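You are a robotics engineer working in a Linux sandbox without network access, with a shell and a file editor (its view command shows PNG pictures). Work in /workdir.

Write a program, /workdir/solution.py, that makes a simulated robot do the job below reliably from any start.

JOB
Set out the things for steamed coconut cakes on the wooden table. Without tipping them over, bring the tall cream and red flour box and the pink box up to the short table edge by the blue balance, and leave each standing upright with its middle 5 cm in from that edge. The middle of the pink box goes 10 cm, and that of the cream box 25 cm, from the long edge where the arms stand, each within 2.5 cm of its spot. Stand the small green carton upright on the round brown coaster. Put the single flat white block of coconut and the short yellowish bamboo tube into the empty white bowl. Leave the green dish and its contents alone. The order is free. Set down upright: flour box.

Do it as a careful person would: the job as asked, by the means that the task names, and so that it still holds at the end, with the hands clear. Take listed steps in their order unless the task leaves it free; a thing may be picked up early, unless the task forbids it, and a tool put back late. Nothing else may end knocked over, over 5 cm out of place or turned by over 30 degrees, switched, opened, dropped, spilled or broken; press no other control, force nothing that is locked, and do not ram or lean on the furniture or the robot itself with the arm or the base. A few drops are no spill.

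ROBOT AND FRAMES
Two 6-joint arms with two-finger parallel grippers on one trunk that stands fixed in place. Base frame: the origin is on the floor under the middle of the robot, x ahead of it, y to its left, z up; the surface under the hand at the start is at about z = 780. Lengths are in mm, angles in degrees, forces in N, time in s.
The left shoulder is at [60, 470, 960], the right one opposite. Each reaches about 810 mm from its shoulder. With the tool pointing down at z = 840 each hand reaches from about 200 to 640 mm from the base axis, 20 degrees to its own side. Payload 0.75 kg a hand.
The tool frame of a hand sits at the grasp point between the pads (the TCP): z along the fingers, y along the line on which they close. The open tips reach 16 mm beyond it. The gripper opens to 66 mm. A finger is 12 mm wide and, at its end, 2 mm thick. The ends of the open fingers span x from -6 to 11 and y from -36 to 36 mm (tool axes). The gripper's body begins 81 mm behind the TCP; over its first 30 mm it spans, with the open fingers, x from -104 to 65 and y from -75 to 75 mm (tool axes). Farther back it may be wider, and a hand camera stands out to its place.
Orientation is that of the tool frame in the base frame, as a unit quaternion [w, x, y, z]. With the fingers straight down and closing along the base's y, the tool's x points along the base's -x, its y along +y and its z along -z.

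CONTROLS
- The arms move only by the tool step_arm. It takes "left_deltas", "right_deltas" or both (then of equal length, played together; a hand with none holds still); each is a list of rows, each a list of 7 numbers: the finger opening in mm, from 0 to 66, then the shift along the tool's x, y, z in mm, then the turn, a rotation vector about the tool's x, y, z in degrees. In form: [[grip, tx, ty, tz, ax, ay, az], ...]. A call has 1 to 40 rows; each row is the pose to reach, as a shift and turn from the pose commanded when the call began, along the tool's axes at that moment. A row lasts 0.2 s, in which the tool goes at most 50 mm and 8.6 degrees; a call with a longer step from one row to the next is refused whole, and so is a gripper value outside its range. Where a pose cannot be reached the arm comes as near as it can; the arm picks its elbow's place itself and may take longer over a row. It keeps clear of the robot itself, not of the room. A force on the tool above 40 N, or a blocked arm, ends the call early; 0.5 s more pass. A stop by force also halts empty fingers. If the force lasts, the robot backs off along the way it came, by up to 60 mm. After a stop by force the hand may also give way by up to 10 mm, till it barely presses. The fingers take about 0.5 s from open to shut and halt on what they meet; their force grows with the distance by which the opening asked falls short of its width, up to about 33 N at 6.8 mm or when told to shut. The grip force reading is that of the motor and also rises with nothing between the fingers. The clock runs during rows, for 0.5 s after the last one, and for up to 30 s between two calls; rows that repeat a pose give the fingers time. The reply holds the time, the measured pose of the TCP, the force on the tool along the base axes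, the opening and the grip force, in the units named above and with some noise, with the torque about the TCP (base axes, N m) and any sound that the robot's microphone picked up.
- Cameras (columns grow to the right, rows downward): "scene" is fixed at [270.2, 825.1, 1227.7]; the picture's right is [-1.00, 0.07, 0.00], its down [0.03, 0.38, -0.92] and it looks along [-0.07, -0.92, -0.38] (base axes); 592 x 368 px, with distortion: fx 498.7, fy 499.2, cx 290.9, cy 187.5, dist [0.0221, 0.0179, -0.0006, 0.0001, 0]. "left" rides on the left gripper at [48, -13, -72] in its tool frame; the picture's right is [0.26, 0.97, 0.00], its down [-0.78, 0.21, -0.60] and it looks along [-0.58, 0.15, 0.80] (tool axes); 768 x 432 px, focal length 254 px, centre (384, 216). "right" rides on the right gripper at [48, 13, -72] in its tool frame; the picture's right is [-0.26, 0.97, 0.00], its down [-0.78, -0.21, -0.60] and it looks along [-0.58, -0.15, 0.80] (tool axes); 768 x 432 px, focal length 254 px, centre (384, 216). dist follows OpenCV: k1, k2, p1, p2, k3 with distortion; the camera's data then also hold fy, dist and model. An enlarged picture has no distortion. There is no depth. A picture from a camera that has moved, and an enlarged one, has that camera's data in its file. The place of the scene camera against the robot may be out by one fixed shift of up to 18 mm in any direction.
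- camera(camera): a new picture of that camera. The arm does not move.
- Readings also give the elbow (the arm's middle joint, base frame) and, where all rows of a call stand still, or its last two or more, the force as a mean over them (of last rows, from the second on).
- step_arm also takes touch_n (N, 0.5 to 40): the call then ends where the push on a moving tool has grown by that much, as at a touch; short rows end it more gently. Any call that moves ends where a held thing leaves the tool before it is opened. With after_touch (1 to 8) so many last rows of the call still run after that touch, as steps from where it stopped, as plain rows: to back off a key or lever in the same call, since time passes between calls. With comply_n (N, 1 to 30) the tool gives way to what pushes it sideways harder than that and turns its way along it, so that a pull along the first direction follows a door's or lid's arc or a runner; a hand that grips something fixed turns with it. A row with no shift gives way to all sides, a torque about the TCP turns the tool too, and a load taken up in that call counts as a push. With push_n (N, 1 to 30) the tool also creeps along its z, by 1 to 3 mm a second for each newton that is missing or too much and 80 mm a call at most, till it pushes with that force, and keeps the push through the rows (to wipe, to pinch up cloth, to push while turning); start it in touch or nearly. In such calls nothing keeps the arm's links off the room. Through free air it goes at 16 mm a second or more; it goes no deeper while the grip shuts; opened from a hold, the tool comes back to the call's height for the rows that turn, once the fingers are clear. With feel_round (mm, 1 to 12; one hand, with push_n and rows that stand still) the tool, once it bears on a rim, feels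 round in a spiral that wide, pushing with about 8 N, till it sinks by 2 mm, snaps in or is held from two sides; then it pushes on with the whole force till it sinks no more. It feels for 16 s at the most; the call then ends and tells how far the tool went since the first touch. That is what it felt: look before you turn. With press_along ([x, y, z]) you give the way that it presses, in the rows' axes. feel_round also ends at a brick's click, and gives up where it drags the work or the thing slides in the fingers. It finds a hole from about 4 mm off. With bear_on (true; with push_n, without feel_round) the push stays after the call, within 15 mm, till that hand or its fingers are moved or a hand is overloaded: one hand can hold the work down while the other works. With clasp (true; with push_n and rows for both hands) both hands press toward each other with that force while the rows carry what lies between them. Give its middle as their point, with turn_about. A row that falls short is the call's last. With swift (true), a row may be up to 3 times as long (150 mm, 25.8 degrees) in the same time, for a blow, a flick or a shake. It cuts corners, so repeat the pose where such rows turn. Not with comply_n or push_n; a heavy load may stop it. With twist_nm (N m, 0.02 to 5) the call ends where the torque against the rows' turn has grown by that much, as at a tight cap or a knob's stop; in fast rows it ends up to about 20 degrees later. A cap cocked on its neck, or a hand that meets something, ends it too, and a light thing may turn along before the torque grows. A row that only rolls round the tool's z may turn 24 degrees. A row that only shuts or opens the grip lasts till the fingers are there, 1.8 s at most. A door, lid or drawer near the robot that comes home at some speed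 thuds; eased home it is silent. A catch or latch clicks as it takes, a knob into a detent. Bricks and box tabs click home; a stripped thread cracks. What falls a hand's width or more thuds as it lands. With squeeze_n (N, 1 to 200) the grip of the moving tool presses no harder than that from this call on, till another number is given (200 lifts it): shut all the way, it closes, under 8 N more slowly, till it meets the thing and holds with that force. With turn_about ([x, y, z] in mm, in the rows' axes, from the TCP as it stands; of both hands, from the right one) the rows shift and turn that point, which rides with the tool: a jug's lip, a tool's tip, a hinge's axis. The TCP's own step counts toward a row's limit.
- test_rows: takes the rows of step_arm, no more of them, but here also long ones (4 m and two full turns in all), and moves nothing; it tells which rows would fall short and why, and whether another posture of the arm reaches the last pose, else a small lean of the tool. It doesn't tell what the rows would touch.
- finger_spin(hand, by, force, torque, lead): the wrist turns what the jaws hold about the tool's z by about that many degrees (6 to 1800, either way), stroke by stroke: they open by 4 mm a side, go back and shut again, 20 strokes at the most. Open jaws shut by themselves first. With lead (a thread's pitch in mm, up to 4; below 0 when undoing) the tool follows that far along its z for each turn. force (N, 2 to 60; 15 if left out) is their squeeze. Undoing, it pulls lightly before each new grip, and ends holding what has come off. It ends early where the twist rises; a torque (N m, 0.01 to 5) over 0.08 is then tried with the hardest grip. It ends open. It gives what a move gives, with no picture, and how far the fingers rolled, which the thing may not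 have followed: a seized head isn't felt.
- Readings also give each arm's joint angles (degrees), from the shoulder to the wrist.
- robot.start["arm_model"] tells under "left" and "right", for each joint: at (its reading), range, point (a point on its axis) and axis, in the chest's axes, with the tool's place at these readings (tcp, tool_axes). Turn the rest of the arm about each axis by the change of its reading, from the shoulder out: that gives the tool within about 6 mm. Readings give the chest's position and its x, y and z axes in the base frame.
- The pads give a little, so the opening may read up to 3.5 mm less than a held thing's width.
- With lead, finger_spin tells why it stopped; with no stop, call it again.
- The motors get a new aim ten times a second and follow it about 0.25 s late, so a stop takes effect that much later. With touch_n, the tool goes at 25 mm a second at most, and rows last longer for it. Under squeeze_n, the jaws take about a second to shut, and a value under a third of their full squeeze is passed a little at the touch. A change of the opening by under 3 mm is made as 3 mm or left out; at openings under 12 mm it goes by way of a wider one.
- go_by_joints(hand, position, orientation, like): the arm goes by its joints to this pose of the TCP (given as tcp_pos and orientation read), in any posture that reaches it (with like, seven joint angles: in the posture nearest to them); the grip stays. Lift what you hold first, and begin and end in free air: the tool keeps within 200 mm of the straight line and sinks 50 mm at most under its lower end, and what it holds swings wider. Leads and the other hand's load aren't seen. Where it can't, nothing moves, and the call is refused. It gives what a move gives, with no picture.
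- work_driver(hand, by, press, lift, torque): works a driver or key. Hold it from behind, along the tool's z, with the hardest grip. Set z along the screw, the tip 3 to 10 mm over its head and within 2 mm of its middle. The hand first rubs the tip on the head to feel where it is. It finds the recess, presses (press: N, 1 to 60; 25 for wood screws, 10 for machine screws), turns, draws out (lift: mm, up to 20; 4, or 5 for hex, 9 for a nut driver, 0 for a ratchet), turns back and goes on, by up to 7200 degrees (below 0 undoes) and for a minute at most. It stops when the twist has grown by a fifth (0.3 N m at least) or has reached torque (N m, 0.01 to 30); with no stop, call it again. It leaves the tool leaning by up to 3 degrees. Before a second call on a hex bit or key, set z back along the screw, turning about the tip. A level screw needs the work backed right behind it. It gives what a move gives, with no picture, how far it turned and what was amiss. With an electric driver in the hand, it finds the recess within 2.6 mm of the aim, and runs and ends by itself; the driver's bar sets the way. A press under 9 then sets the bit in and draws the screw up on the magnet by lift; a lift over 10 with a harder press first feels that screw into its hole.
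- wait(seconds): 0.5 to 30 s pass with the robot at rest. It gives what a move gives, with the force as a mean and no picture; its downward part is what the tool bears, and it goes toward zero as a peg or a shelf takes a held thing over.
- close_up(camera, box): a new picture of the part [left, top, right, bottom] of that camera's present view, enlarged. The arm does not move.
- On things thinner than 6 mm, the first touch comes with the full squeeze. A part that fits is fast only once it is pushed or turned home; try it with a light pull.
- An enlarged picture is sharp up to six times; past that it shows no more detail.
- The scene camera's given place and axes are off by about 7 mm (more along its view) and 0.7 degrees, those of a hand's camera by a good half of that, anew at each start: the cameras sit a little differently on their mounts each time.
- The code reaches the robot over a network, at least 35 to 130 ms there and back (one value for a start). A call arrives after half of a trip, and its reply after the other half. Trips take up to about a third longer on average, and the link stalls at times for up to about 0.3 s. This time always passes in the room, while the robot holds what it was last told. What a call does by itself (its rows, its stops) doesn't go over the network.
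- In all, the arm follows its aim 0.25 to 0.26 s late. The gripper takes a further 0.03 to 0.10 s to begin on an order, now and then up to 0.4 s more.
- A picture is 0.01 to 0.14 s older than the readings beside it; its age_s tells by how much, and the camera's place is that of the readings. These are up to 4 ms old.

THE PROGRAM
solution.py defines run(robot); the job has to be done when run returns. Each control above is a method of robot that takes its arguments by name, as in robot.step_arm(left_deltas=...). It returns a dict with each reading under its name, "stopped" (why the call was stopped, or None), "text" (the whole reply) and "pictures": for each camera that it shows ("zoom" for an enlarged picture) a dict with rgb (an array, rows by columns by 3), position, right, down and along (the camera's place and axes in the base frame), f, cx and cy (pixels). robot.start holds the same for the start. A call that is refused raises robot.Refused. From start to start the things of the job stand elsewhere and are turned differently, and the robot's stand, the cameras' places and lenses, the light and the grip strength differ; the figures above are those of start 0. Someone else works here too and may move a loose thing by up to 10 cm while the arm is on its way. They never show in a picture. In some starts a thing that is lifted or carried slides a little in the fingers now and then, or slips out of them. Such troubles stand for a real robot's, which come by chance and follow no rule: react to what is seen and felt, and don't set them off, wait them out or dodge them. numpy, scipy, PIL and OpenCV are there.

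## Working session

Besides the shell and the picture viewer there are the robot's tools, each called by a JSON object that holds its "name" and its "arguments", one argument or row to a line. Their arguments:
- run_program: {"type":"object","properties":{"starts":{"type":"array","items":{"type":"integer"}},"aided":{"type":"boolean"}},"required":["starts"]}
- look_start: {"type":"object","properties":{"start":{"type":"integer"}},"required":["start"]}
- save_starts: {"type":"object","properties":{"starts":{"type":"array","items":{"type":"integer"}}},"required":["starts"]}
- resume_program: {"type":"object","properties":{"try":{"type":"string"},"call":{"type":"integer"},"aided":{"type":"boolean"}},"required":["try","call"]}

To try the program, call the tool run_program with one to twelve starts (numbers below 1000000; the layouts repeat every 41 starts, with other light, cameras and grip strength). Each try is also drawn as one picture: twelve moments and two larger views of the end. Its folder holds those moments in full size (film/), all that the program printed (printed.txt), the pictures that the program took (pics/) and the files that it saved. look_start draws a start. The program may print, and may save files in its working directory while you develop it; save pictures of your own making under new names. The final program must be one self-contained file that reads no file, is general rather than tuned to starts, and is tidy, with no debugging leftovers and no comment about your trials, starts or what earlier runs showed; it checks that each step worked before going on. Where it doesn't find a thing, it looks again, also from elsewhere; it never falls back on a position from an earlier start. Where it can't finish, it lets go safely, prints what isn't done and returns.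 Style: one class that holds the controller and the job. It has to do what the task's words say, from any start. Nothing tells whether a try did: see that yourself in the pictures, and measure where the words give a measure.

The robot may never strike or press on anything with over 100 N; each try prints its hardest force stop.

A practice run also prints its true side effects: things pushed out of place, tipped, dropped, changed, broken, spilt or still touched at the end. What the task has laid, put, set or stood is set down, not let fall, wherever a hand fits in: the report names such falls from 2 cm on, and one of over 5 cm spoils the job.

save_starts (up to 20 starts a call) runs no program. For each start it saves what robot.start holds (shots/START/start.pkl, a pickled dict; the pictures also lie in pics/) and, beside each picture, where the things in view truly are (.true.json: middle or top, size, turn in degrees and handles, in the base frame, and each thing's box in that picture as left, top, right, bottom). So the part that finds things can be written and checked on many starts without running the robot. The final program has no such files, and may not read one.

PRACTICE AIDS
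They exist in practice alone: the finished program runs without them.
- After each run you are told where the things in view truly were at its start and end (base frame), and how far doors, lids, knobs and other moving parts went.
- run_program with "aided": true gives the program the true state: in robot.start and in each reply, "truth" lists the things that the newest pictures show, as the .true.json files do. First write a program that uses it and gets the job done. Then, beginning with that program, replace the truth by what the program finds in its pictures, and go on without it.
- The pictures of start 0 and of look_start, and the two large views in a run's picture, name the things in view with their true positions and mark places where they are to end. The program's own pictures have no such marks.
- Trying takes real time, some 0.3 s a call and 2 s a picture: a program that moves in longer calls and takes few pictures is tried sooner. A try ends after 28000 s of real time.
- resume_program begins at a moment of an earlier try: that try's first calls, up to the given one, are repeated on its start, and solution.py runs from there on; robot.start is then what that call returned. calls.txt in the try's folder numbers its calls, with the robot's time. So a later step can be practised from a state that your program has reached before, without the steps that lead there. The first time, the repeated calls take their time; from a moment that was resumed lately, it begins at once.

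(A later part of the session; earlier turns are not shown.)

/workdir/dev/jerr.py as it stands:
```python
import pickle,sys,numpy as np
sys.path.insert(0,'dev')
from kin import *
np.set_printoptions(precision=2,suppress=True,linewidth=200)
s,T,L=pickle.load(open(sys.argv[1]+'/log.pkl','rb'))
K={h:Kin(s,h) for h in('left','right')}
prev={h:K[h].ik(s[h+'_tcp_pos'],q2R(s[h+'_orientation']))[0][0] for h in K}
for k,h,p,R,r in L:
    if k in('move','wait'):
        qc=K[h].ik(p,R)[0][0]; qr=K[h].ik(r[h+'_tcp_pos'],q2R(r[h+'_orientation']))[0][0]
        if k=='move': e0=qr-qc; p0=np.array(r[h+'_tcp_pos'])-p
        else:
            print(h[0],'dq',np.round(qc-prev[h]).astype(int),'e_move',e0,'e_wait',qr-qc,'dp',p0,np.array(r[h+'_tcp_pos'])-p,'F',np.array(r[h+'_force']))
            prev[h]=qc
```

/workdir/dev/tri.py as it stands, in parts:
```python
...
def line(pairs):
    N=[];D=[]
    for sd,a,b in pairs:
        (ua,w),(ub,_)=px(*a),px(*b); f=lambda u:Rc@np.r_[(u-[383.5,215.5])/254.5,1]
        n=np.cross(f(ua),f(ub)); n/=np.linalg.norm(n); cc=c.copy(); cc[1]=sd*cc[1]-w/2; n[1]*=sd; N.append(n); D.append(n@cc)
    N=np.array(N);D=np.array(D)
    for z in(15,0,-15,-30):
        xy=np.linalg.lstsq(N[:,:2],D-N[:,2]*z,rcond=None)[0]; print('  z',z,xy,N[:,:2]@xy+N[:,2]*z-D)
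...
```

View /workdir/start0/pics/000_scene.png

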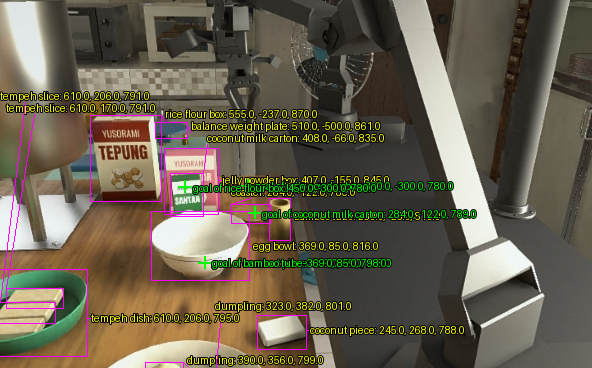

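```bash
cd /workdir; ls runs runs/006_start5 runs/006_start5/pics; cat shots/0/pics/*right*.true.json | head -60; python3 - <<'E'
import pickle,numpy as np
LAY,O=pickle.load(open('dev/starts.pkl','rb'))
N=['jelly powder box','rice flour box','coconut milk carton','coaster','coconut piece','bamboo tube','egg bowl','tempeh dish','dumpling tray']
print(N)
for k in sorted(LAY):
    T=LAY[k]; b=T['balance weight plate']['centre']; x0,y0=b[0]-310,b[1]+150
    print(k,(round(x0),round(y0)),*[('(%d,%d%s)'%(T[n]['centre'][0],T[n]['centre'][1],',%d'%T[n]['yaw'] if n in('coconut milk carton','coconut piece') else '') if n in T else '-') for n in N])
print(LAY[0].keys())
E
```

```text
runs:
004_start3
005_start3
006_start13
006_start16
006_start5

runs/006_start5:
calls.txt
cams.pkl
film
film.png
log.pkl
pics
printed.txt
solution.py

runs/006_start5/pics:
000_left.json
000_left.png
000_right.json
000_right.png
000_scene.json
000_scene.png
003_left.json
003_left.png
007_right.json
007_right.png
010_right.json
010_right.png
014_right.json
014_right.png
017_right.json
017_right.png
021_right.json
021_right.png
027_right.json
027_right.png
030_right.json
030_right.png
036_right.json
036_right.png
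040_right.json
040_right.png
046_right.json
046_right.png
049_right.json
049_right.png
055_right.json
055_right.png
058_right.json
058_right.png
064_right.json
064_right.png
068_right.json
068_right.png
071_left.json
071_left.png
075_left.json
075_left.png
078_left.json
078_left.png
082_zoom.json
082_zoom.png
083_left.json
083_left.png
086_zoom.json
086_zoom.png
087_left.json
087_left.png
091_zoom.json
091_zoom.png
092_left.json
092_left.png
096_zoom.json
096_zoom.png
097_left.json
097_left.png
100_zoom.json
100_zoom.png
101_left.json
101_left.png
105_zoom.json
105_zoom.png
108_left.json
108_left.png
112_left.json
112_left.png
115_left.json
115_left.png
{"time_s": 0.0, "things": [{"name": "jelly powder box", "centre": [407.0, -155.0, 845.0], "size": [100.0, 40.0, 130.0], "yaw": 0.0, "tilt": 0, "foot_top_z": [780.0, 910.0], "box": [466, 71, 539, 152]}, {"name": "rice flour box", "centre": [555.0, -237.0, 870.0], "size": [120.0, 55.0, 180.0], "yaw": 0.0, "tilt": 0, "foot_top_z": [780.0, 960.0], "box": [418, 174, 479, 312]}, {"name": "coconut milk carton", "centre": [408.0, -66.0, 835.0], "size": [55.0, 35.0, 110.0], "yaw": 10.0, "tilt": 0, "foot_top_z": [780.0, 890.0], "box": [533, 72, 617, 150]}, {"name": "coaster", "centre": [284.0, -122.0, 783.0], "size": [84.0, 84.0, 6.0], "yaw": -76.0, "tilt": 0, "foot_top_z": [780.0, 786.0], "box": [471, 0, 546, 42]}, {"name": "coconut piece", "centre": [245.0, 268.0, 788.0], "size": [60.0, 40.0, 16.0], "yaw": -164.0, "tilt": 0, "foot_top_z": [780.0, 796.0]}, {"name": "egg bowl", "centre": [369.0, 85.0, 816.0], "size": [160.0, 152.0, 71.0], "yaw": 78.0, "tilt": 0, "foot_top_z": [780.0, 851.0], "box": [645, 0, 768, 117]}, {"name": "bamboo tube", "centre": [230.0, -26.0, 815.0], "size": [41.0, 35.0, 70.0], "yaw": 12.0, "tilt": 0, "foot_top_z":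 [780.0, 850.0]}, {"name": "balance weight plate", "centre": [510.0, -500.0, 861.0], "moves": "turns", "axis": [0.0, 1.0, 0.0], "pivot": [510.0, -500.0, 832.0], "now": 0.0, "shut_open": [0.0, 12.0], "box": [296, 223, 315, 262]}, {"name": "dumpling", "centre": [390.0, 356.0, 799.0], "size": [43.0, 43.0, 34.0], "yaw": 0.0, "tilt": 16, "foot_top_z": [775.0, 823.0]}, {"name": "dumpling", "centre": [323.0, 382.0, 801.0], "size": [43.0, 43.0, 33.0], "yaw": -13.0, "tilt": 0, "foot_top_z": [784.0, 817.0]}, {"name": "tempeh slice", "centre": [610.0, 170.0, 791.0], "size": [70.0, 32.0, 14.0], "yaw": 0.0, "tilt": 0, "foot_top_z": [784.0, 798.0]}, {"name": "tempeh slice", "centre": [610.0, 206.0, 791.0], "size": [70.0, 32.0, 14.0], "yaw": 0.0, "tilt": 0, "foot_top_z": [784.0, 798.0]}, {"name": "tempeh dish", "centre": [610.0, 206.0, 795.0], "size": [170.0, 162.0, 31.0], "yaw": 0.0, "tilt": 0, "foot_top_z": [780.0, 811.0], "box": [679, 139, 768, 168]}]}['jelly powder box', 'rice flour box', 'coconut milk carton', 'coaster', 'coconut piece', 'bamboo tube', 'egg bowl', 'tempeh dish', 'dumpling tray']
0 (200, -350) (407,-155) (555,-237) (408,-66,10) (284,-122) (245,268,-164) (230,-26) (369,85) (610,206) (370,416)
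1 (200, -450) (279,-420) (472,-383) (500,-269,-165) (354,-267) (248,-23,159) (251,-85) (391,-103) - (370,236)
2 (250, -400) (318,-343) (554,-344) (581,-251,3) (346,-223) (296,107,-143) (283,-38) (465,-51) - (420,297)
3 (250, -350) (380,-328) (537,-164) (631,-87,174) (326,-126) (284,225,61) (281,130) (465,70) (660,202) (420,412)
4 (200, -450) (323,-384) (544,-419) (517,-170,-72) (276,-218) (250,41,-163) (392,-159) (440,-43) - (370,287)
5 (200, -400) (255,-273) (416,-252) (464,-176,-86) (287,-165) (369,133,-26) (288,70) (430,-38) - (370,300)
6 (200, -400) (330,-147) (490,-323) (523,-246,-53) (476,-129) (271,204,-158) (231,136) (425,28) - -
7 (200, -350) (317,-278) (499,-197) (536,-46,173) (339,-118) (292,262,104) (307,136) (440,107) - -
8 (200, -450) (405,-362) (555,-374) (577,-306,-26) (370,-275) (323,83,7) (226,-31) (397,-123) - (370,235)
9 (200, -450) (251,-427) (441,-358) (511,-168,84) (355,-206) (289,60,5) (320,-24) (440,-38) (610,82) (370,292)
10 (200, -400) (318,-254) (455,-128) (476,-54,-153) (248,-7) (319,257,-134) (246,79) (387,100) (557,220) -
11 (200, -450) (379,-295) (523,-357) (545,-189,-132) (350,-151) (343,146,-2) (401,-6) (519,50) - -
12 (200, -400) (408,-273) (538,-366) (565,-228,38) (236,-231) (331,169,32) (245,89) (440,-10) (610,110) (370,320)
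13 (200, -450) (379,-273) (524,-391) (549,-115,106) (362,-158) (481,218,126) (308,110) (473,45) - -
14 (250, -450) (376,-349) (524,-291) (570,-135,-45) (433,-143) (480,140,-79) (317,124) (490,14) - (420,344)
15 (200, -450) (329,-375) (562,-361) (578,-199,115) (441,-168) (315,179,-87) (220,19) (506,50) - -
16 (200, -400) (265,-182) (502,-189) (545,-98,69) (394,-98) (418,233,180) (248,4) (378,73) (557,220) -
17 (200, -400) (298,-283) (547,-324) (534,-231,-16) (336,-142) (241,122,-130) (265,13) (422,2) (610,116) (370,326)
18 (200, -350) (389,-276) (489,-115) (603,66,-69) (276,-57) (272,248,-60) (239,159) (427,200) (645,270) -
19 (200, -400) (340,-280) (415,-206) (476,-25,-40) (244,-80) (293,269,147) (260,52) (388,100) (558,220) -
20 (250, -450) (417,-413) (548,-420) (602,-326,-16) (423,-254) (352,58,-29) (331,-247) (446,-74) - (420,232)
21 (200, -350) (307,-230) (567,-303) (583,-86,-159) (362,-118) (242,277,22) (221,61) (370,113) (610,228) -
22 (250, -400) (487,-181) (562,-100) (545,-29,-150) (312,-73) (332,244,55) (402,4) (490,132) (660,252) -
23 (250, -400) (288,-213) (509,-216) (571,-28,-88) (363,-99) (456,320,134) (342,54) (490,153) - -
24 (200, -350) (296,-246) (491,-256) (555,-77,8) (394,-145) (235,178,-112) (237,-48) (440,65) (610,185) -
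25 (200, -300) (449,-136) (575,-267) (634,135,-87) (525,37) (522,335,-82) (315,169) (511,200) - -
26 (200, -450) (275,-429) (425,-416) (429,-278,-167) (248,-215) (434,-3,-35) (353,-19) (464,-141) - (370,245)
27 (200, -350) (281,-143) (528,-58) (520,38,168) (346,16) (236,274,-20) (310,262) (440,190) (610,310) -
28 (200, -400) (379,-260) (525,-284) (542,32,-170) (253,-40) (401,302,100) (242,96) (384,173) (610,280) -
29 (200, -300) (287,-53) (494,-225) (628,88,-3) (423,-98) (312,331,-21) (231,107) (395,139) - -
30 (200, -400) (278,-225) (547,-239) (557,-155,130) (251,-82) (285,213,164) (299,47) (422,48) (610,150) (370,360)
31 (250, -450) (365,-274) (526,-326) (624,-51,57) (420,-72) (435,200,179) (313,-43) (490,90) - -
32 (200, -400) (338,-275) (485,-354) (579,-83,-107) (463,-150) (522,254,122) (287,-6) (433,24) - -
33 (250, -450) (294,-323) (549,-382) (540,-159,-76) (423,-189) (508,97,4) (326,-137) (490,-27) - (420,303)
34 (200, -400) (275,-366) (462,-287) (584,-212,114) (393,-178) (345,133,-10) (240,21) (367,-7) (610,105) (370,315)
35 (200, -450) (264,-225) (506,-339) (526,-196,102) (382,-156) (405,170,-61) (254,48) (440,4) (610,124) (370,334)
36 (200, -400) (348,-378) (515,-368) (467,-169,-177) (365,-86) (292,229,-18) (285,43) (440,61) (610,181) -
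37 (200, -350) (260,-87) (461,-250) (569,-21,-171) (288,7) (306,224,158) (373,121) (494,150) (664,270) -
38 (200, -400) (363,-264) (516,-201) (539,-37,56) (333,-93) (534,261,83) (246,93) (451,101) - -
39 (200, -450) (251,-273) (408,-306) (548,-123,178) (345,-99) (284,184,-63) (272,64) (405,50) (575,170) -
40 (200, -350) (256,-327) (466,-321) (560,-143,-122) (282,-126) (240,207,-137) (315,2) (440,37) (610,157) -
dict_keys(['jelly powder box', 'rice flour box', 'coconut milk carton', 'coaster', 'coconut piece', 'egg bowl', 'bamboo tube', 'balance weight plate', 'dumplings', 'dumpling', 'tempeh slices', 'tempeh slice', 'tempeh dish', 'wooden table', 'balance beam', 'dumpling tray'])
```

```bash
cd /workdir/runs/006_start5/pics; python3 ../../../dev/mont.py 2 003_left.png 007_right.png 014_right.png 017_right.png 021_right.png 071_left.png; cat /workdir/dev/mont.py; ls /workdir/view | head -3
```

```text
import sys,cv2,numpy as np
cols=int(sys.argv[1]); ims=[cv2.imread(f) for f in sys.argv[2:]]
h=max(i.shape[0] for i in ims); w=max(i.shape[1] for i in ims)
ims=[cv2.copyMakeBorder(i,0,h-i.shape[0],0,w-i.shape[1],0) for i in ims]
while len(ims)%cols: ims.append(ims[0]*0)
cv2.imwrite('/workdir/view/a.png',np.vstack([np.hstack(ims[i:i+cols]) for i in range(0,len(ims),cols)]))
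a.png
b.png
f11.png
```

View /workdir/view/a.png

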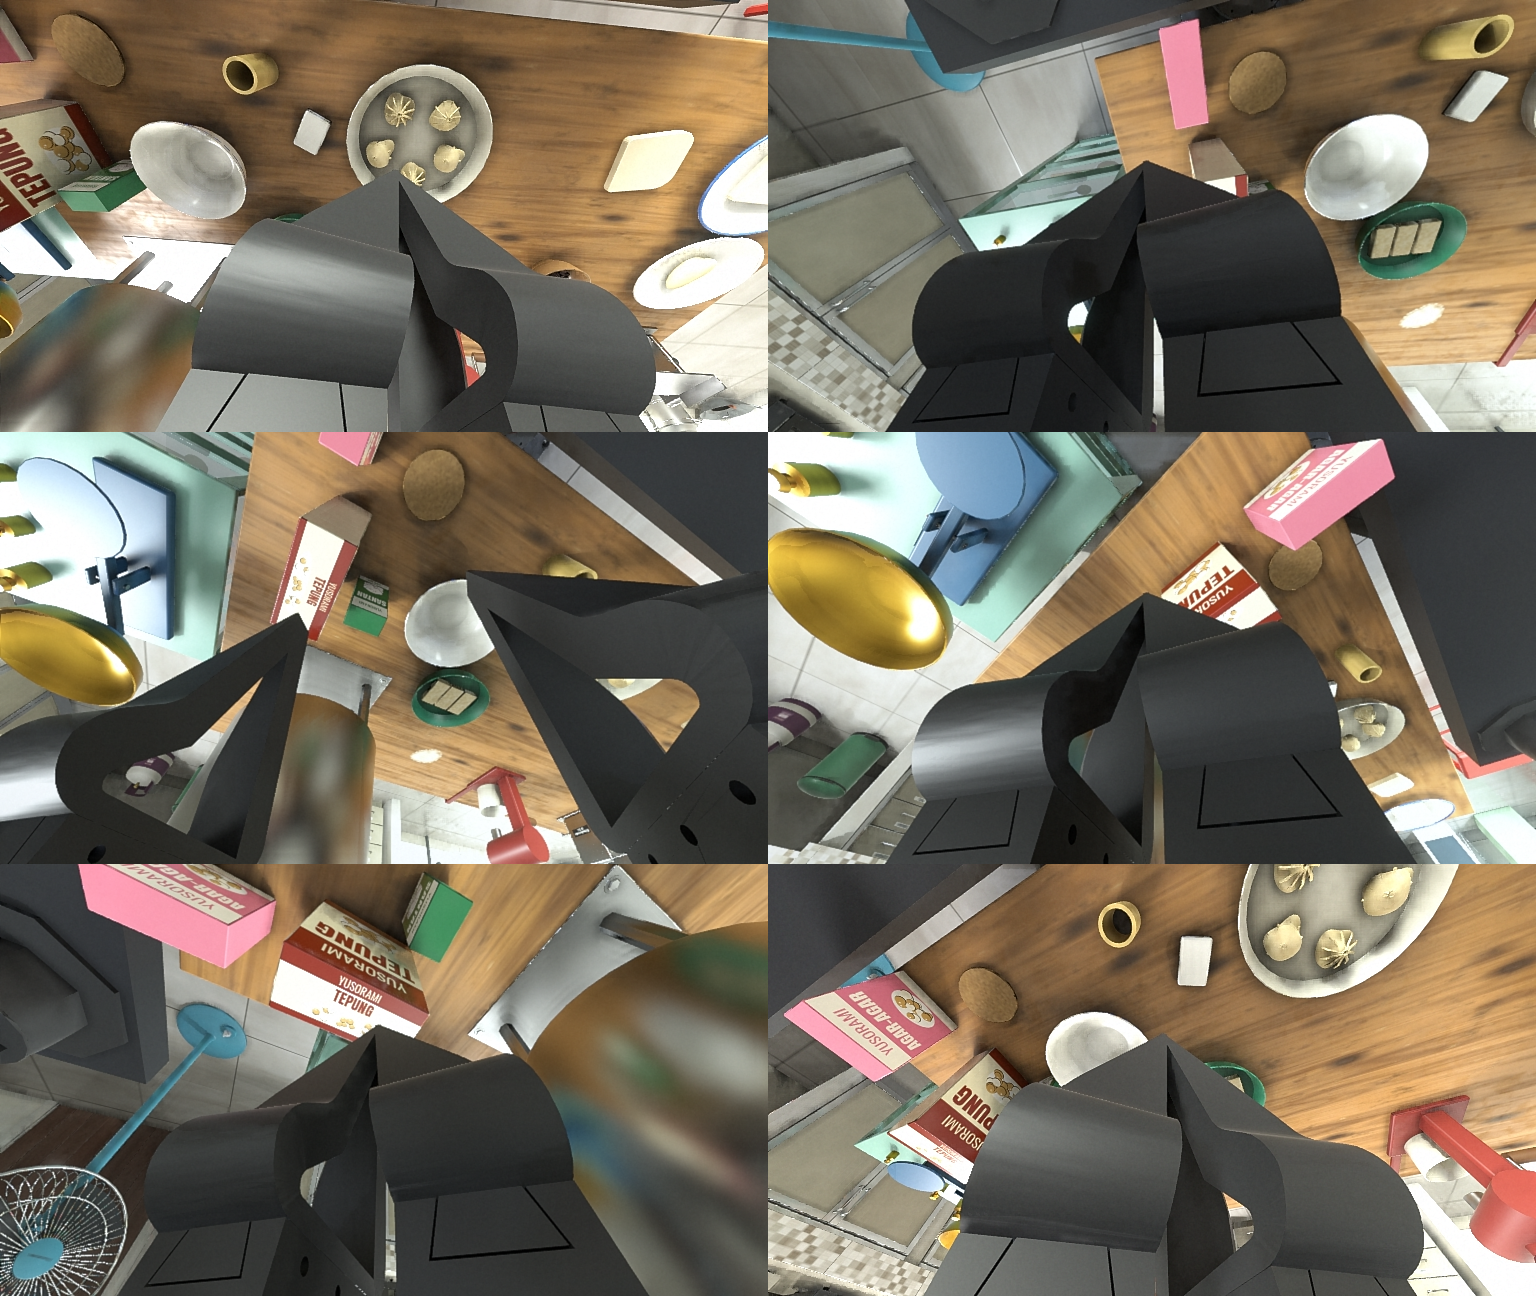

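```bash
cd /workdir; python3 dev/jerr.py runs/006_start5 | cut -c1-170; python3 dev/jerr.py runs/006_start13 | cut -c1-170 | head -24; python3 - <<'E'
import pickle
s=pickle.load(open('shots/3/start.pkl','rb'))
print(s.keys()); print(s['arm_model']['right']); print(s['text'][:1500])
E
```

```text
l dq [ 19 -48  53   0  -6  29] e_move [ 0.54  0.61 -0.07 -0.25 -0.6   0.26] e_wait [ 0.66  0.55  0.02 -0.33 -0.54  0.36] dp [ 4.3 -1.3 -3. ] [ 4.1 -0.6 -3.1] F [  8.6 -10
r dq [ 19 -12   3   5  15  21] e_move [ 0.05  0.79 -0.04 -0.58 -0.48 -0.3 ] e_wait [ 0.1   0.82 -0.11 -0.51 -0.2   0.01] dp [ 4.5  1.2 -4. ] [ 3.6  1.1 -3.7] F [9.1 4.2 2
r dq [0 0 0 0 0 0] e_move [ 0.14  0.68 -0.05 -0.43 -0.03  0.09] e_wait [ 0.15  0.67 -0.06 -0.43 -0.01  0.1 ] dp [ 2.4  0.8 -3.2] [ 2.3  0.8 -3.1] F [6.7 2.7 1.8]
r dq [ 11  15 -12  -5  -9 -31] e_move [-0.31 -0.46 -0.3  -0.38  1.06  0.34] e_wait [-0.22 -0.4  -0.45 -0.37  0.9   0.07] dp [-0.7 -5.4  4.6] [-0.4 -4.2  5. ] F [-7.3 -8.6
r dq [-30  -6   5   0   0 -50] e_move [ 0.51  1.35 -0.69 -0.04  0.4   0.76] e_wait [ 0.32  1.27 -0.7  -0.01  0.37  0.57] dp [ 3.2  4.  -4.8] [ 3.4  2.9 -4.3] F [-1.4  0.6
r dq [ 24  19 -16  -5  -3 133] e_move [ 0.04 -0.73  0.7  -0.18 -0.24 -0.14] e_wait [ 0.07 -0.66  0.63 -0.18 -0.24 -0.11] dp [-1.7 -1.8  2.2] [-1.6 -1.4  2. ] F [-11.5 -11
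r dq [ 15 -41  53  -7 -21 -33] e_move [-0.1   0.88 -0.43 -0.3   0.29  0.76] e_wait [ 0.18  0.78 -0.18 -0.65  0.22  0.75] dp [ 2.4  0.7 -1.7] [ 1.9  0.3 -2.3] F [7.7 8.7 4
r dq [ -9   9   6  12  -6 -10] e_move [-0.05 -1.37  0.14 -0.77  0.18  0.27] e_wait [-0.14 -1.39  0.36 -0.6  -0.02  0.14] dp [ 0.7 -3.3  5.9] [ 0.3 -3.5  4.9] F [-0.4  1.1
r dq [ 0  3  5  0 -8  0] e_move [-0.38 -1.33 -0.01 -0.62  0.29 -0.01] e_wait [-0.41 -1.11  0.14 -0.54  0.16 -0.08] dp [ 2.3 -3.1  6.5] [ 1.9 -3.3  4.7] F [-1.8 -0.2  4.6]
r dq [  9 -12 -12 -12  15  10] e_move [-0.3   1.13  0.57  0.01 -0.46 -0.07] e_wait [-0.26  1.11  0.38 -0.08 -0.32 -0.17] dp [ 1.8  0.2 -8.5] [ 2.   0.3 -7.3] F [ 4.4  3.2
r dq [  8  -1  18  -7 -17  14] e_move [ 0.51  0.51 -0.13 -0.69  0.37  0.9 ] e_wait [ 0.62  0.43  0.18 -0.85  0.11  0.92] dp [ 0.12  0.3  -0.98] [-0.28 -0.1  -2.08] F [4.1
r dq [-3  5  4 -1 -9  0] e_move [ 0.73 -0.4  -0.08 -0.89  0.24  0.75] e_wait [ 0.65 -0.22 -0.04 -0.99  0.14  0.88] dp [-0.26  1.3   3.01] [0.24 1.   2.11] F [-1.9  0.3  5
r dq [-23  21 -47  12  23 -33] e_move [ 0.73 -0.89  0.95 -0.83 -0.23  0.85] e_wait [ 0.55 -0.76  0.66 -0.69 -0.17  0.64] dp [-4.4 -0.1  1.4] [-3.2 -0.2  2.1] F [-11.1  -6
r dq [-1  1  4  3 -1 -1] e_move [ 0.45 -0.87 -0.16 -0.67  0.26  0.61] e_wait [ 0.42 -0.77 -0.13 -0.7   0.28  0.59] dp [-1.48  0.1   7.21] [-1.38 -0.2   6.31] F [-0.1  1.5
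r dq [-1  2  5  0 -7  0] e_move [ 0.27 -0.72 -0.44 -0.49  0.56  0.31] e_wait [ 0.26 -0.63 -0.31 -0.5   0.33  0.34] dp [-0.33  0.1   7.6 ] [-0.13  0.2   6.3 ] F [-0.8 -0.4
r dq [ 1 -4 -8 -3  8  1] e_move [ 0.12  1.75 -0.07 -0.22  0.27  0.25] e_wait [ 0.15  1.75 -0.23 -0.29  0.33  0.28] dp [  1.8   1.4 -12.4] [  2.1   1.6 -11.5] F [ 1.9  0.5
r dq [  7  -9  21 -13 -19  15] e_move [ 0.08  1.37 -0.71 -0.06  0.78  0.07] e_wait [ 0.25  1.15 -0.24 -0.52  0.45  0.29] dp [ 1.57  1.3  -5.58] [ 0.87  0.8  -6.18] F [10.
r dq [-2  4  2 -1 -7  1] e_move [ 0.34 -0.5  -0.75 -0.21  0.78 -0.15] e_wait [ 0.36 -0.43 -0.63 -0.28  0.61 -0.04] dp [0.09 1.7  7.64] [0.09 1.8  6.64] F [-1.   1.1  5.3]
r dq [ -9  -5 -16  20  37 -20] e_move [ 0.44  1.34  0.27 -0.56 -0.5   0.5 ] e_wait [ 0.41  1.34  0.04 -0.4  -0.23  0.45] dp [ 2.7  2.5 -9.2] [ 2.4  2.7 -8. ] F [ 1.8  2.4
r dq [25  8  2  3 -6 -5] e_move [-0.11 -0.51  0.79 -0.74 -0.24  0.55] e_wait [ 0.04 -0.32  0.67 -0.74 -0.29  0.48] dp [ 1.1 -4.3 -0.9] [ 0.8 -3.  -1.4] F [ -6.4 -10.5  -3
r dq [-43 -30  13   0  17 -13] e_move [ 1.19  0.47  0.58 -0.16 -0.77  0.94] e_wait [ 0.79  0.28  0.65 -0.08 -0.8   0.78] dp [ 1.2  4.2 -4.7] [ 1.   2.9 -4.4] F [ 4.3  3.3
l dq [ -9  30 -34   0   4  21] e_move [ 0.18 -1.81  2.85 -0.26 -1.5  -0.47] e_wait [ 0.16 -1.52  2.53 -0.29 -1.62 -0.38] dp [-2.7  4.6 -0.2] [-1.8  3.  -0.8] F [-9.7 14.8
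l dq [0 0 0 0 0 0] e_move [ 0.14 -1.44  2.43 -0.22 -1.69 -0.39] e_wait [ 0.13 -1.46  2.46 -0.22 -1.7  -0.4 ] dp [-1.4  2.5 -0.9] [-1.5  2.5 -0.9] F [-2.3  3.9 -3.6]
l dq [ -9   7  -3   4  -7 -38] e_move [ 0.21 -1.63  2.05 -0.33 -0.82  0.45] e_wait [ 0.21 -1.53  1.89 -0.33 -0.76  0.46] dp [-1.7  4.8  3.3] [-1.5  4.5  3.3] F [-8.2 16.2
l dq [ 23 -13  44  -4 -27  12] e_move [ 0.12  1.12  0.02 -0.58  0.06  0.55] e_wait [ 0.24  1.06  0.19 -0.67 -0.13  0.59] dp [-1.4 -0.2 -8.2] [-1.2  0.4 -8.6] F [ 12.5 -10
l dq [  0   0   0   0   0 -45] e_move [ 0.22  0.91  0.4  -0.53 -0.28  0.63] e_wait [ 0.23  0.9   0.34 -0.53 -0.2   0.49] dp [-1.4  1.  -8.6] [-1.3  1.  -8.2] F [ 3.1 -2.3
l dq [  0   0   0   0   0 -45] e_move [ 0.31  0.89  0.27 -0.76 -0.17  1.07] e_wait [ 0.33  0.9   0.2  -0.76 -0.11  0.92] dp [-1.2  0.7 -7.8] [-1.   0.7 -7.5] F [ 0.8 -2. 
l dq [  0   0   0   0   0 135] e_move [ 0.17  0.57  0.41 -0.76 -0.24  0.21] e_wait [ 0.17  0.67  0.18 -0.53 -0.05  0.39] dp [-2.1  0.1 -6.1] [-1.2  0.4 -5.8] F [ 2.3 -2.9
l dq [ 0  0  0  0  0 45] e_move [ 0.23  0.6   0.22 -0.67 -0.07  0.3 ] e_wait [ 0.22  0.61  0.17 -0.67 -0.04  0.3 ] dp [-1.3  0.4 -5.4] [-1.2  0.3 -5.3] F [ 6.2 -5.1 -1.7]
l dq [  0   0   0   0   0 -90] e_move [ 0.22  0.54  0.24 -0.64 -0.23  0.9 ] e_wait [ 0.22  0.52  0.28 -0.64 -0.25  0.79] dp [-0.9  0.1 -5.1] [-1.   0.2 -5.1] F [10.3 -8.2
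l dq [ -9  -6  11   4 -25  29] e_move [ 0.55  0.86 -0.23 -0.81  0.29  0.5 ] e_wait [ 0.48  0.74  0.09 -0.79 -0.15  0.62] dp [ 1.56  1.8  -5.79] [ 0.96  1.6  -6.19] F [ 10
l dq [-15  -1  -5   6   8 -18] e_move [ 0.24  0.38  1.22 -0.25 -0.69  0.15] e_wait [ 0.16  0.38  1.13 -0.14 -0.68  0.17] dp [-0.94  4.2  -9.69] [-1.04  3.6  -9.09] F [ 1.
l dq [  8  36 -58  -5  21  13] e_move [-0.21 -2.16  3.01 -0.19 -1.31 -0.36] e_wait [-0.2  -1.74  2.21 -0.18 -0.93 -0.43] dp [-5.24  2.4   5.41] [-4.44  1.4   5.61] F [-14
l dq [ 18 -41  41   0  -1  28] e_move [ 0.43  0.69 -0.13 -0.31 -0.37  0.13] e_wait [ 0.54  0.61 -0.12 -0.3  -0.14  0.24] dp [ 3.4 -1.6 -3.1] [ 3.1 -0.4 -2.7] F [  9.3 -10
r dq [  9   6 -22   5  21  11] e_move [ 0.17 -0.97  1.71 -0.52 -1.23  0.04] e_wait [ 0.31 -0.84  1.35 -0.43 -0.91  0.12] dp [-1.6 -2.  -3.9] [-2.1 -1.2 -2.7] F [ -9.9  -6
r dq [0 0 0 0 0 0] e_move [ 0.32 -0.83  1.34 -0.43 -0.91  0.13] e_wait [ 0.31 -0.84  1.35 -0.43 -0.91  0.12] dp [-2.1 -1.1 -2.7] [-2.1 -1.2 -2.7] F [ 0.3  0.2 -0.6]
r dq [ 11  15 -12  -5  -9 -31] e_move [-0.17 -0.14 -0.21 -0.28  0.85  0.36] e_wait [-0.08 -0.16 -0.24 -0.43  0.6   0.3 ] dp [-0.6 -3.5  2. ] [ 0.  -2.8  2.3] F [-10.4 -11
r dq [-30  -6   5   0   0 -50] e_move [ 0.41  0.91  0.26 -0.02  0.25  0.51] e_wait [ 0.15  0.93 -0.02  0.12  0.43  0.43] dp [ 0.5  2.7 -6.9] [ 0.9  1.6 -5.6] F [-3.2  0.8
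r dq [ 24  19 -16  -5  -3 133] e_move [ 0.03 -0.48  0.75 -0.07 -0.24 -0.11] e_wait [ 0.09 -0.37  0.56 -0.18 -0.2   0.07] dp [-1.6 -1.3 -0.1] [-1.2 -0.9  0.1] F [-15.1 -13
r dq [ -3 -24  37  -4 -25 -50] e_move [ 0.43  1.39 -0.71 -0.29  0.62  0.36] e_wait [ 0.36  1.21 -0.46 -0.26  0.39  0.31] dp [ 1.4  3.2 -5.2] [ 1.2  2.7 -5.3] F [11.9 10. 
r dq [-5 10  2  9  0 -6] e_move [ 0.43 -1.07 -0.32 -0.43  0.29  0.3 ] e_wait [ 0.35 -0.7  -0.31 -0.28  0.37  0.3 ] dp [-0.7  1.2  8.6] [-0.8  1.1  6.2] F [-4.  -2.5  1.4]
r dq [ 0  2  5  0 -7  0] e_move [ 0.34 -0.77 -0.54 -0.29  0.67  0.32] e_wait [ 0.27 -0.66 -0.4  -0.22  0.52  0.24] dp [0.  1.5 7.7] [-0.1  1.2  6.3] F [ 1.4 -0.2  5.4]
r dq [  5 -12  -7  -9   8   6] e_move [-0.18  1.41  0.23  0.24 -0.03 -0.2 ] e_wait [ 0.09  1.34  0.11 -0.03  0.08  0.09] dp [  1.4   0.6 -10.7] [ 1.   1.3 -9.5] F [ 1.2 -
r dq [  4  -2  20  -6 -20  10] e_move [-0.36  1.34 -0.9  -0.03  0.68 -0.38] e_wait [-0.27  1.31 -0.68 -0.17  0.42 -0.29] dp [ 3.52 -0.5  -3.58] [ 3.22 -0.4  -4.38] F [11.
r dq [-2  5  2 -1 -7  1] e_move [ 0.21 -0.65 -0.67 -0.1   0.87 -0.23] e_wait [ 0.21 -0.56 -0.61 -0.14  0.72 -0.16] dp [0.64 1.2  7.31] [0.74 1.3  6.51] F [1.5 2.3 6.7]
r dq [-26   0 -25  13  25 -35] e_move [ 0.2  -0.2  -0.01 -0.14 -0.06  0.33] e_wait [ 0.05 -0.09 -0.25  0.01  0.04  0.27] dp [-0.3  0.9  1.5] [0.5 0.5 2.1] F [-13.5  -1.8 
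r dq [ -2  15 -15   2   4  -3] e_move [-0.12 -0.2   0.44  0.15 -0.13 -0.02] e_wait [-0.08  0.02  0.09  0.14 -0.    0.02] dp [-1.28 -0.7  -0.89] [-0.28 -0.2  -0.69] F [-16
r dq [ 0  2  4  0 -7  0] e_move [ 0.12 -0.23 -0.66  0.14  0.41  0.07] e_wait [ 0.13 -0.16 -0.57  0.13  0.25  0.08] dp [0.97 1.6  5.4 ] [1.17 1.7  4.4 ] F [2.6 0.2 7. ]
r dq [  3 -18  10  -2   3   3] e_move [ 0.    1.41 -0.48  0.18 -0.21 -0.11] e_wait [ 0.09  1.29 -0.39  0.07 -0.03 -0.01] dp [ 4.5  1.7 -6.8] [ 3.4  1.7 -6.6] F [16.2  2.5
r dq [  0   2   8  -4 -23   3] e_move [ 0.22 -0.4  -0.6   0.4   0.67  0.06] e_wait [ 0.18 -0.24 -0.36  0.38  0.27  0.08] dp [-0.63  2.5   5.92] [-0.13  2.4   3.72] F [2.8
r dq [-1  5  1  0 -6  0] e_move [ 0.15 -0.09 -0.9   0.49  0.51 -0.2 ] e_wait [ 0.12 -0.05 -0.78  0.48  0.34 -0.21] dp [1.99 2.7  5.74] [1.99 2.5  4.84] F [1.1 1.2 6.3]
r dq [ 20 -12  -8   5  43  15] e_move [-0.18  2.21 -0.61 -0.38 -0.07 -0.13] e_wait [-0.02  2.14 -0.69 -0.39  0.08  0.02] dp [ 6.9  1.5 -9.7] [ 6.1  2.1 -8.9] F [ 1.3 -1.4
r dq [ 17  18 -11   3  -3 -13] e_move [-0.39 -0.44  0.39 -0.54  0.27  0.22] e_wait [-0.33 -0.01 -0.08 -0.48  0.41  0.16] dp [ 1.6 -5.3  1.1] [ 2.3 -3.5  0.5] F [-10.2 -12
r dq [-35 -39  26   0  14  -5] e_move [ 0.28  0.08  0.    0.14 -0.47  0.07] e_wait [ 0.   -0.    0.02  0.14 -0.41  0.02] dp [ 1.4  1.9 -0.3] [ 1.2  0.8 -0.1] F [9.  4.8 5
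l dq [ -9  30 -34   0   4  21] e_move [ 0.05 -1.09  0.73 -0.16 -0.02 -0.73] e_wait [ 0.02 -0.89  0.46 -0.26 -0.03 -0.63] dp [-2.5  3.2  5. ] [-2.3  2.   4.7] F [-11.2  15
l dq [0 0 0 0 0 0] e_move [ 0.   -0.63  0.11 -0.23  0.24 -0.28] e_wait [-0.02 -0.67  0.13 -0.16  0.16 -0.29] dp [-2.1  1.6  4.5] [-2.   1.5  4.7] F [-10.7  14.7 -10.4]
l dq [ -9   7  -3   4  -7 -38] e_move [ 0.02 -0.95  0.74 -0.09 -0.05  0.35] e_wait [-0.02 -0.85  0.51 -0.   -0.22 -0.13] dp [-1.6  2.8  4.3] [-1.   1.6  4.7] F [-9.7 19.4
dict_keys(['stopped', 'text', 'clock', 'left_tcp_pos', 'left_orientation', 'left_force', 'left_moment', 'left_gripper_width', 'left_gripper_force', 'left_joint angles', 'left_elbow', 'right_tcp_pos', 'right_orientation', 'right_force', 'right_moment', 'right_gripper_width', 'right_gripper_force', 'right_joint angles', 'right_elbow', 'chest position', 'chest axes', 'pictures', 'arm_model'])
{'at': [21.21, 9.5, 0.0, 82.15, -0.06, 89.03, 21.04], 'range': [[-175.0, 175.0], [-104.0, 70.0], [0.0, 0.0], [2.0, 178.0], [-175.0, 175.0], [-105.0, 126.0], [-175.0, 175.0]], 'point': [[60.0, -470.0, -48.1], [60.0, -470.0, 0.0], [60.0, -470.0, 0.0], [160.9, -430.8, 286.1], [347.3, -358.5, 280.3], [440.5, -322.3, 277.4], [439.4, -322.9, 172.7]], 'axis': [[0.0, 0.0, 1.0], [-0.3618, 0.9323, 0.0], [0.0, 0.0, 0.0], [-0.3618, 0.9323, 0.0], [0.9319, 0.3617, -0.0288], [-0.3618, 0.9322, -0.001], [-0.0107, -0.0052, -0.9999]], 'slides': [False, False, False, False, False, False, False], 'tcp': [438.4, -323.4, 77.7], 'tool_axes': [[-0.9999, -0.0022, 0.0099], [-0.0023, 1.0, -0.0052], [-0.0099, -0.0052, -0.9999]]}
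clock: 0.0
left_tcp_pos: [348.8, 62.6, 1035.2]
left_orientation: [-0.004, 0.0, 1.0, 0.006]
left_force: [0.8, 0.7, -0.2]
left_moment: [-0.01, 0.02, -0.02]
left_gripper_width: 65.9
left_gripper_force: 0.0
left_joint angles: [54.7, 31.2, 0.0, 49.3, 0.0, 100.3, 54.6]
left_elbow: [179.0, 300.9, 1186.2]
right_tcp_pos: [438.3, -323.5, 1037.7]
right_orientation: [-0.005, -0.001, 1.0, -0.003]
right_force: [0.8, 1.2, -0.7]
right_moment: [0.03, -0.01, -0.02]
right_gripper_width: 65.9
right_gripper_force: 0.0
right_joint angles: [21.2, 9.5, 0.0, 82.2, -0.1, 89.0, 21.0]
right_elbow: [160.9, -431.0, 1246.1]
chest position: [-0.1, -0.2, 959.9]
chest axes: [[1.0, 0.0, 0.0], [0.0, 1.0, 0.0], [0.0, 0.0, 1.0]]
```

```bash
cd /workdir; df -h . | tail -1; python3 dev/errmodel.py runs/006_start5 runs/006_start13 runs/006_start16 | grep -A1 'joint+bt' | grep -v 'joint+tool\|^--' | cut -c1-200; head -12 runs/006_start5/calls.txt | cut -c1-200
mkdir -p src
cat > src/a_base.py <<'E'
"""Sets out the things for steamed coconut cakes.

The hand cameras fit the outlines of known shapes to picture edges. One filter holds the places
of the things together with the errors of the arms. Lengths are in mm and angles in degrees.
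A hand pose is (x, y, z, heading, tilt): the fingers always close along a level line.
"""
import itertools
from types import SimpleNamespace as Record

import cv2
import numpy as np
from scipy.spatial import ConvexHull
from scipy.spatial.transform import Rotation

TABLE_Z = 780.0
OPEN = 66.0
UP = np.array([0.0, 0.0, 1.0])
DOWNWARD = np.diag([-1.0, 1.0, -1.0])


# ---------------------------------------------------------------- geometry

def turned(vector):
    return Rotation.from_rotvec(vector, degrees=True).as_matrix()


def turn_of(axes):
    return Rotation.from_matrix(axes).as_rotvec(degrees=True)


def wrapped(angle, period=360):
    return (angle + period / 2) % period - period / 2


def norm(vectors):
    return np.sqrt(np.einsum('...i,...i', vectors, vectors))


def grid(*ranges):
    return np.stack(np.meshgrid(*ranges, indexing='ij'), -1).reshape(-1, len(ranges))


def frames(poses):
    """Tool places and axes of hand poses."""
    axes = Rotation.from_euler('ZY', poses[..., 3:] * [1, -1], degrees=True).as_matrix()
    return poses[..., :3], axes @ DOWNWARD


def pose_of(place, axes):
    heading = np.arctan2(-axes[0, 1], axes[1, 1])
    ahead = axes[0, 2] * np.cos(heading) + axes[1, 2] * np.sin(heading)
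    return np.r_[place, np.degrees([heading, np.arctan2(ahead, -axes[2, 2])])]


def forward(arm, joints):
    """Tool place and axes for the angles of waist, shoulder, elbow, forearm, wrist and tool."""
    upper = Rotation.from_euler('ZY', joints[..., :2], degrees=True).as_matrix()
    fore = upper @ turned(joints[..., 2:3] * [0, 1, 0])
    tool = fore @ Rotation.from_euler('ZYZ', joints[..., 3:], degrees=True).as_matrix()
    return arm.shoulder + sum(l * a[..., 2] for l, a in zip(arm.links, (upper, fore, tool))), tool


def inverse(arm, place, axes):
    """Elbow-up joint angles for tool frames, with the places of elbow and wrist."""
    first, second, third = arm.links
    along, across = axes[..., 2], axes[..., 1]
    wrist = place - third * along
    x, y, z = np.moveaxis(wrist - arm.shoulder, -1, 0)
    waist = np.arctan2(y, x)
    cosine = (x * x + y * y + z * z - first ** 2 - second ** 2) / (2 * first * second)
    bend = np.arccos(np.clip(cosine, -1, 1))
    lean = np.arctan2(np.hypot(x, y), z) - np.arctan2(second * np.sin(bend), first + second * np.cos(bend))
    upper, fore = (np.stack([np.sin(a) * np.cos(waist), np.sin(a) * np.sin(waist), np.cos(a)], -1)
                   for a in (lean, lean + bend))
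    side = np.stack([-np.sin(waist), np.cos(waist), 0 * waist], -1)
    hinge = np.cross(fore, along)
    roll = np.arctan2((side * along).sum(-1), (np.cross(side, fore) * along).sum(-1))
    pitch = np.arctan2(norm(hinge), (fore * along).sum(-1))
    twist = np.arctan2((np.cross(hinge, across) * along).sum(-1), (hinge * across).sum(-1))
    joints = np.degrees(np.stack([waist, lean, bend, roll, pitch, twist], -1))
    return joints, arm.shoulder + first * upper, wrist
E
cat > /tmp/probe_tail.py <<'E'

import pickle
BAND = np.array([.2, .8, .5, .15, .4, .25])
SURVEY = {'left': [(250, 330, 1130, 0, -3), (300, 270, 1130, -15, 22), (250, 70, 1110, -15, -2), (350, 80, 1100, -35, 15), (230, 400, 1100, 0, 0)],
          'right': [(230, -400, 1130, 0, -8), (320, -370, 1140, 0, 18), (250, -130, 1120, 15, -2), (340, -130, 1110, 15, 20)]}
def run(robot):
    s = robot.start; log = []; arms = {}
    def read(a, r):
        w, x, y, z = r[a.name+'_orientation']
        a.read = (np.array(r[a.name+'_tcp_pos']), Rotation.from_quat([x, y, z, w]).as_matrix())
        a.joints = inverse(a, *a.read)[0]
    for h in ('left', 'right'):
        m = s['arm_model'][h]; P = np.array(m['point'] + [m['tcp']]) + s['chest position']
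        a = arms[h] = Record(name=h, shoulder=P[1], links=norm(np.diff(P[1::2], axis=0)), drift=np.zeros(6))
        read(a, s); a.command = a.read
    def drive(a, goal, speed=35):
        u = pose_of(*a.read); goal = np.array(goal, float)
        n = int(max(1, np.ceil(norm(goal[:3]-u[:3])/speed), np.ceil(norm(goal[3:]-u[3:])/6)))
        Q = inverse(a, *frames(np.linspace(u, goal, n+1)[1:]))[0]
        c0 = inverse(a, *a.command)[0]; lead = c0 - a.joints - BAND*a.drift; last = a.joints; C = []; d0 = a.drift
        for q in Q:
            a.drift = np.clip(a.drift + (q-last)/.25, -1, 1); last = q; C.append(q + lead + BAND*a.drift)
        P, R = forward(a, np.array(C)); p0, R0 = a.command
        rows = np.c_[np.full(n, 66), (P-p0)@R0, turn_of(R0.T@R)]
        q0 = a.joints
        r = robot.step_arm(**{a.name+'_deltas': rows.tolist()}); a.command = P[-1], R[-1]; read(a, r)
        log.append(('move', a.name, Record(goal=goal, q0=q0, Q=Q, c0=c0, C=np.array(C), q=a.joints, d0=d0, d1=a.drift, err=pose_of(*a.read)-goal), r))
    def look(a):
        r = robot.wait(seconds=.5); read(a, r); log.append(('wait', a.name, a.joints, r))
        r = robot.camera(camera=a.name); r['pictures'][a.name].pop('rgb'); log.append(('cam', a.name, None, r))
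    drive(arms['right'], SURVEY['right'][0])
    for h in arms:
        for g in SURVEY[h]:
            drive(arms[h], g); look(arms[h])
    a = arms['right']; rs = np.random.RandomState(int(s['left_tcp_pos'][0]))
    for k in range(2):
        g = np.array([rs.uniform(280, 420), rs.uniform(-420, -100), 1050, rs.uniform(-20, 40), rs.uniform(0, 20)])
        for i in range(3): drive(a, g)
        for i in range(2): drive(a, g - [0, 0, 20, 0, 0], 10)
        drive(a, g - [0, 0, 50, 0, 0], 10)
    pickle.dump((s, log), open('log.pkl', 'wb'))
E
cat src/a_base.py /tmp/probe_tail.py > solution.py
python3 - <<'E'
import sys,pickle; sys.path.insert(0,'.')
from solution import *
s=pickle.load(open('shots/3/start.pkl','rb'))
for h in SURVEY:
    m = s['arm_model'][h]; P = np.array(m['point'] + [m['tcp']]) + s['chest position']
    a=Record(shoulder=P[1], links=norm(np.diff(P[1::2], axis=0)))
    U=np.array(SURVEY[h],float); q,e,w=inverse(a,*frames(U)); print(a.links,np.c_[q,norm(w-a.shoulder)].round(0), np.abs(forward(a,q)[0]-U[:,:3]).max(), np.abs(forward(a,q)[1]-frames(U)[1]).max(), pose_of(*forward(a,q[1])))
E
```

```text
/dev/vda        252G  1.9G   80G   3% /
_start5 r joint+bt         chi 1.14 [0.88 0.72 0.63 0.17 0.2  0.19] [ 0.41  0.18  0.01 -1.39  1.   -2.25  0.71  2.67  2.53]
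_start5 l joint+bt         chi 0.84 [0.65 0.5  0.64 0.12 0.34 0.09] [ 0.44 -0.22 -0.29 -1.34  0.24  0.86 -0.88  1.04 -2.34]
start13 r joint+bt         chi 1.00 [0.79 0.55 0.73 0.2  0.17 0.17] [ 0.13 -0.38  0.45 -0.31 -2.81 -0.31 -8.19  0.43  0.87]
start13 l joint+bt         chi 1.33 [1.45 1.64 1.28 0.32 0.61 0.16] [ 1.12 -0.62  0.25 -4.57 -0.16  1.12  2.49  4.6  -0.23]
start16 r joint+bt         chi 0.94 [1.12 0.58 0.72 0.12 0.22 0.13] [ 0.09  0.29 -0.43 -0.41 -2.2   0.32 -9.57  0.25  1.9 ]
start16 l joint+bt         chi 1.25 [1.36 0.86 1.02 0.22 0.45 0.18] [ 1.34 -0.23 -0.31 -3.52  1.58 -3.8   2.26  2.39 -1.37]
1 2.2 s step_arm
2 3.4 s wait
3 3.5 s camera
4 5.2 s step_arm
5 6.3 s wait
6 6.4 s camera
7 7.9 s step_arm
8 9.0 s wait
9 9.1 s camera
10 11.0 s step_arm
11 12.2 s wait
12 12.3 s camera
[305.84958722 299.98956649 199.72288302] [[-35.  -9.  86.  -2. 105. -35. 443.]
 [-47.  -9.  89.  12.  82. -32. 432.]
 [-64.  32.  41.  -2. 109. -49. 568.]
 [-55.  28.  50.   5.  88. -20. 550.]
 [-22. -21. 101.   0. 101. -22. 386.]] 2.2737367544323206e-13 4.440892098500626e-16 [ 300.  270. 1130.  -15.   22.]
[305.89321666 300.04016398 199.71407061] [[ 20. -15.  91.   3. 112.  20. 424.]
 [ 27. -13.  89.  -8.  88.  26. 432.]
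 [ 60.  20.  56.   1. 105.  45. 534.]
 [ 56.  17.  64. -13.  84.  41. 514.]] 1.1368683772161603e-13 4.440892098500626e-16 [ 3.20000000e+02 -3.70000000e+02  1.14000000e+03 -1.15463688e-14
  1.80000000e+01]
```

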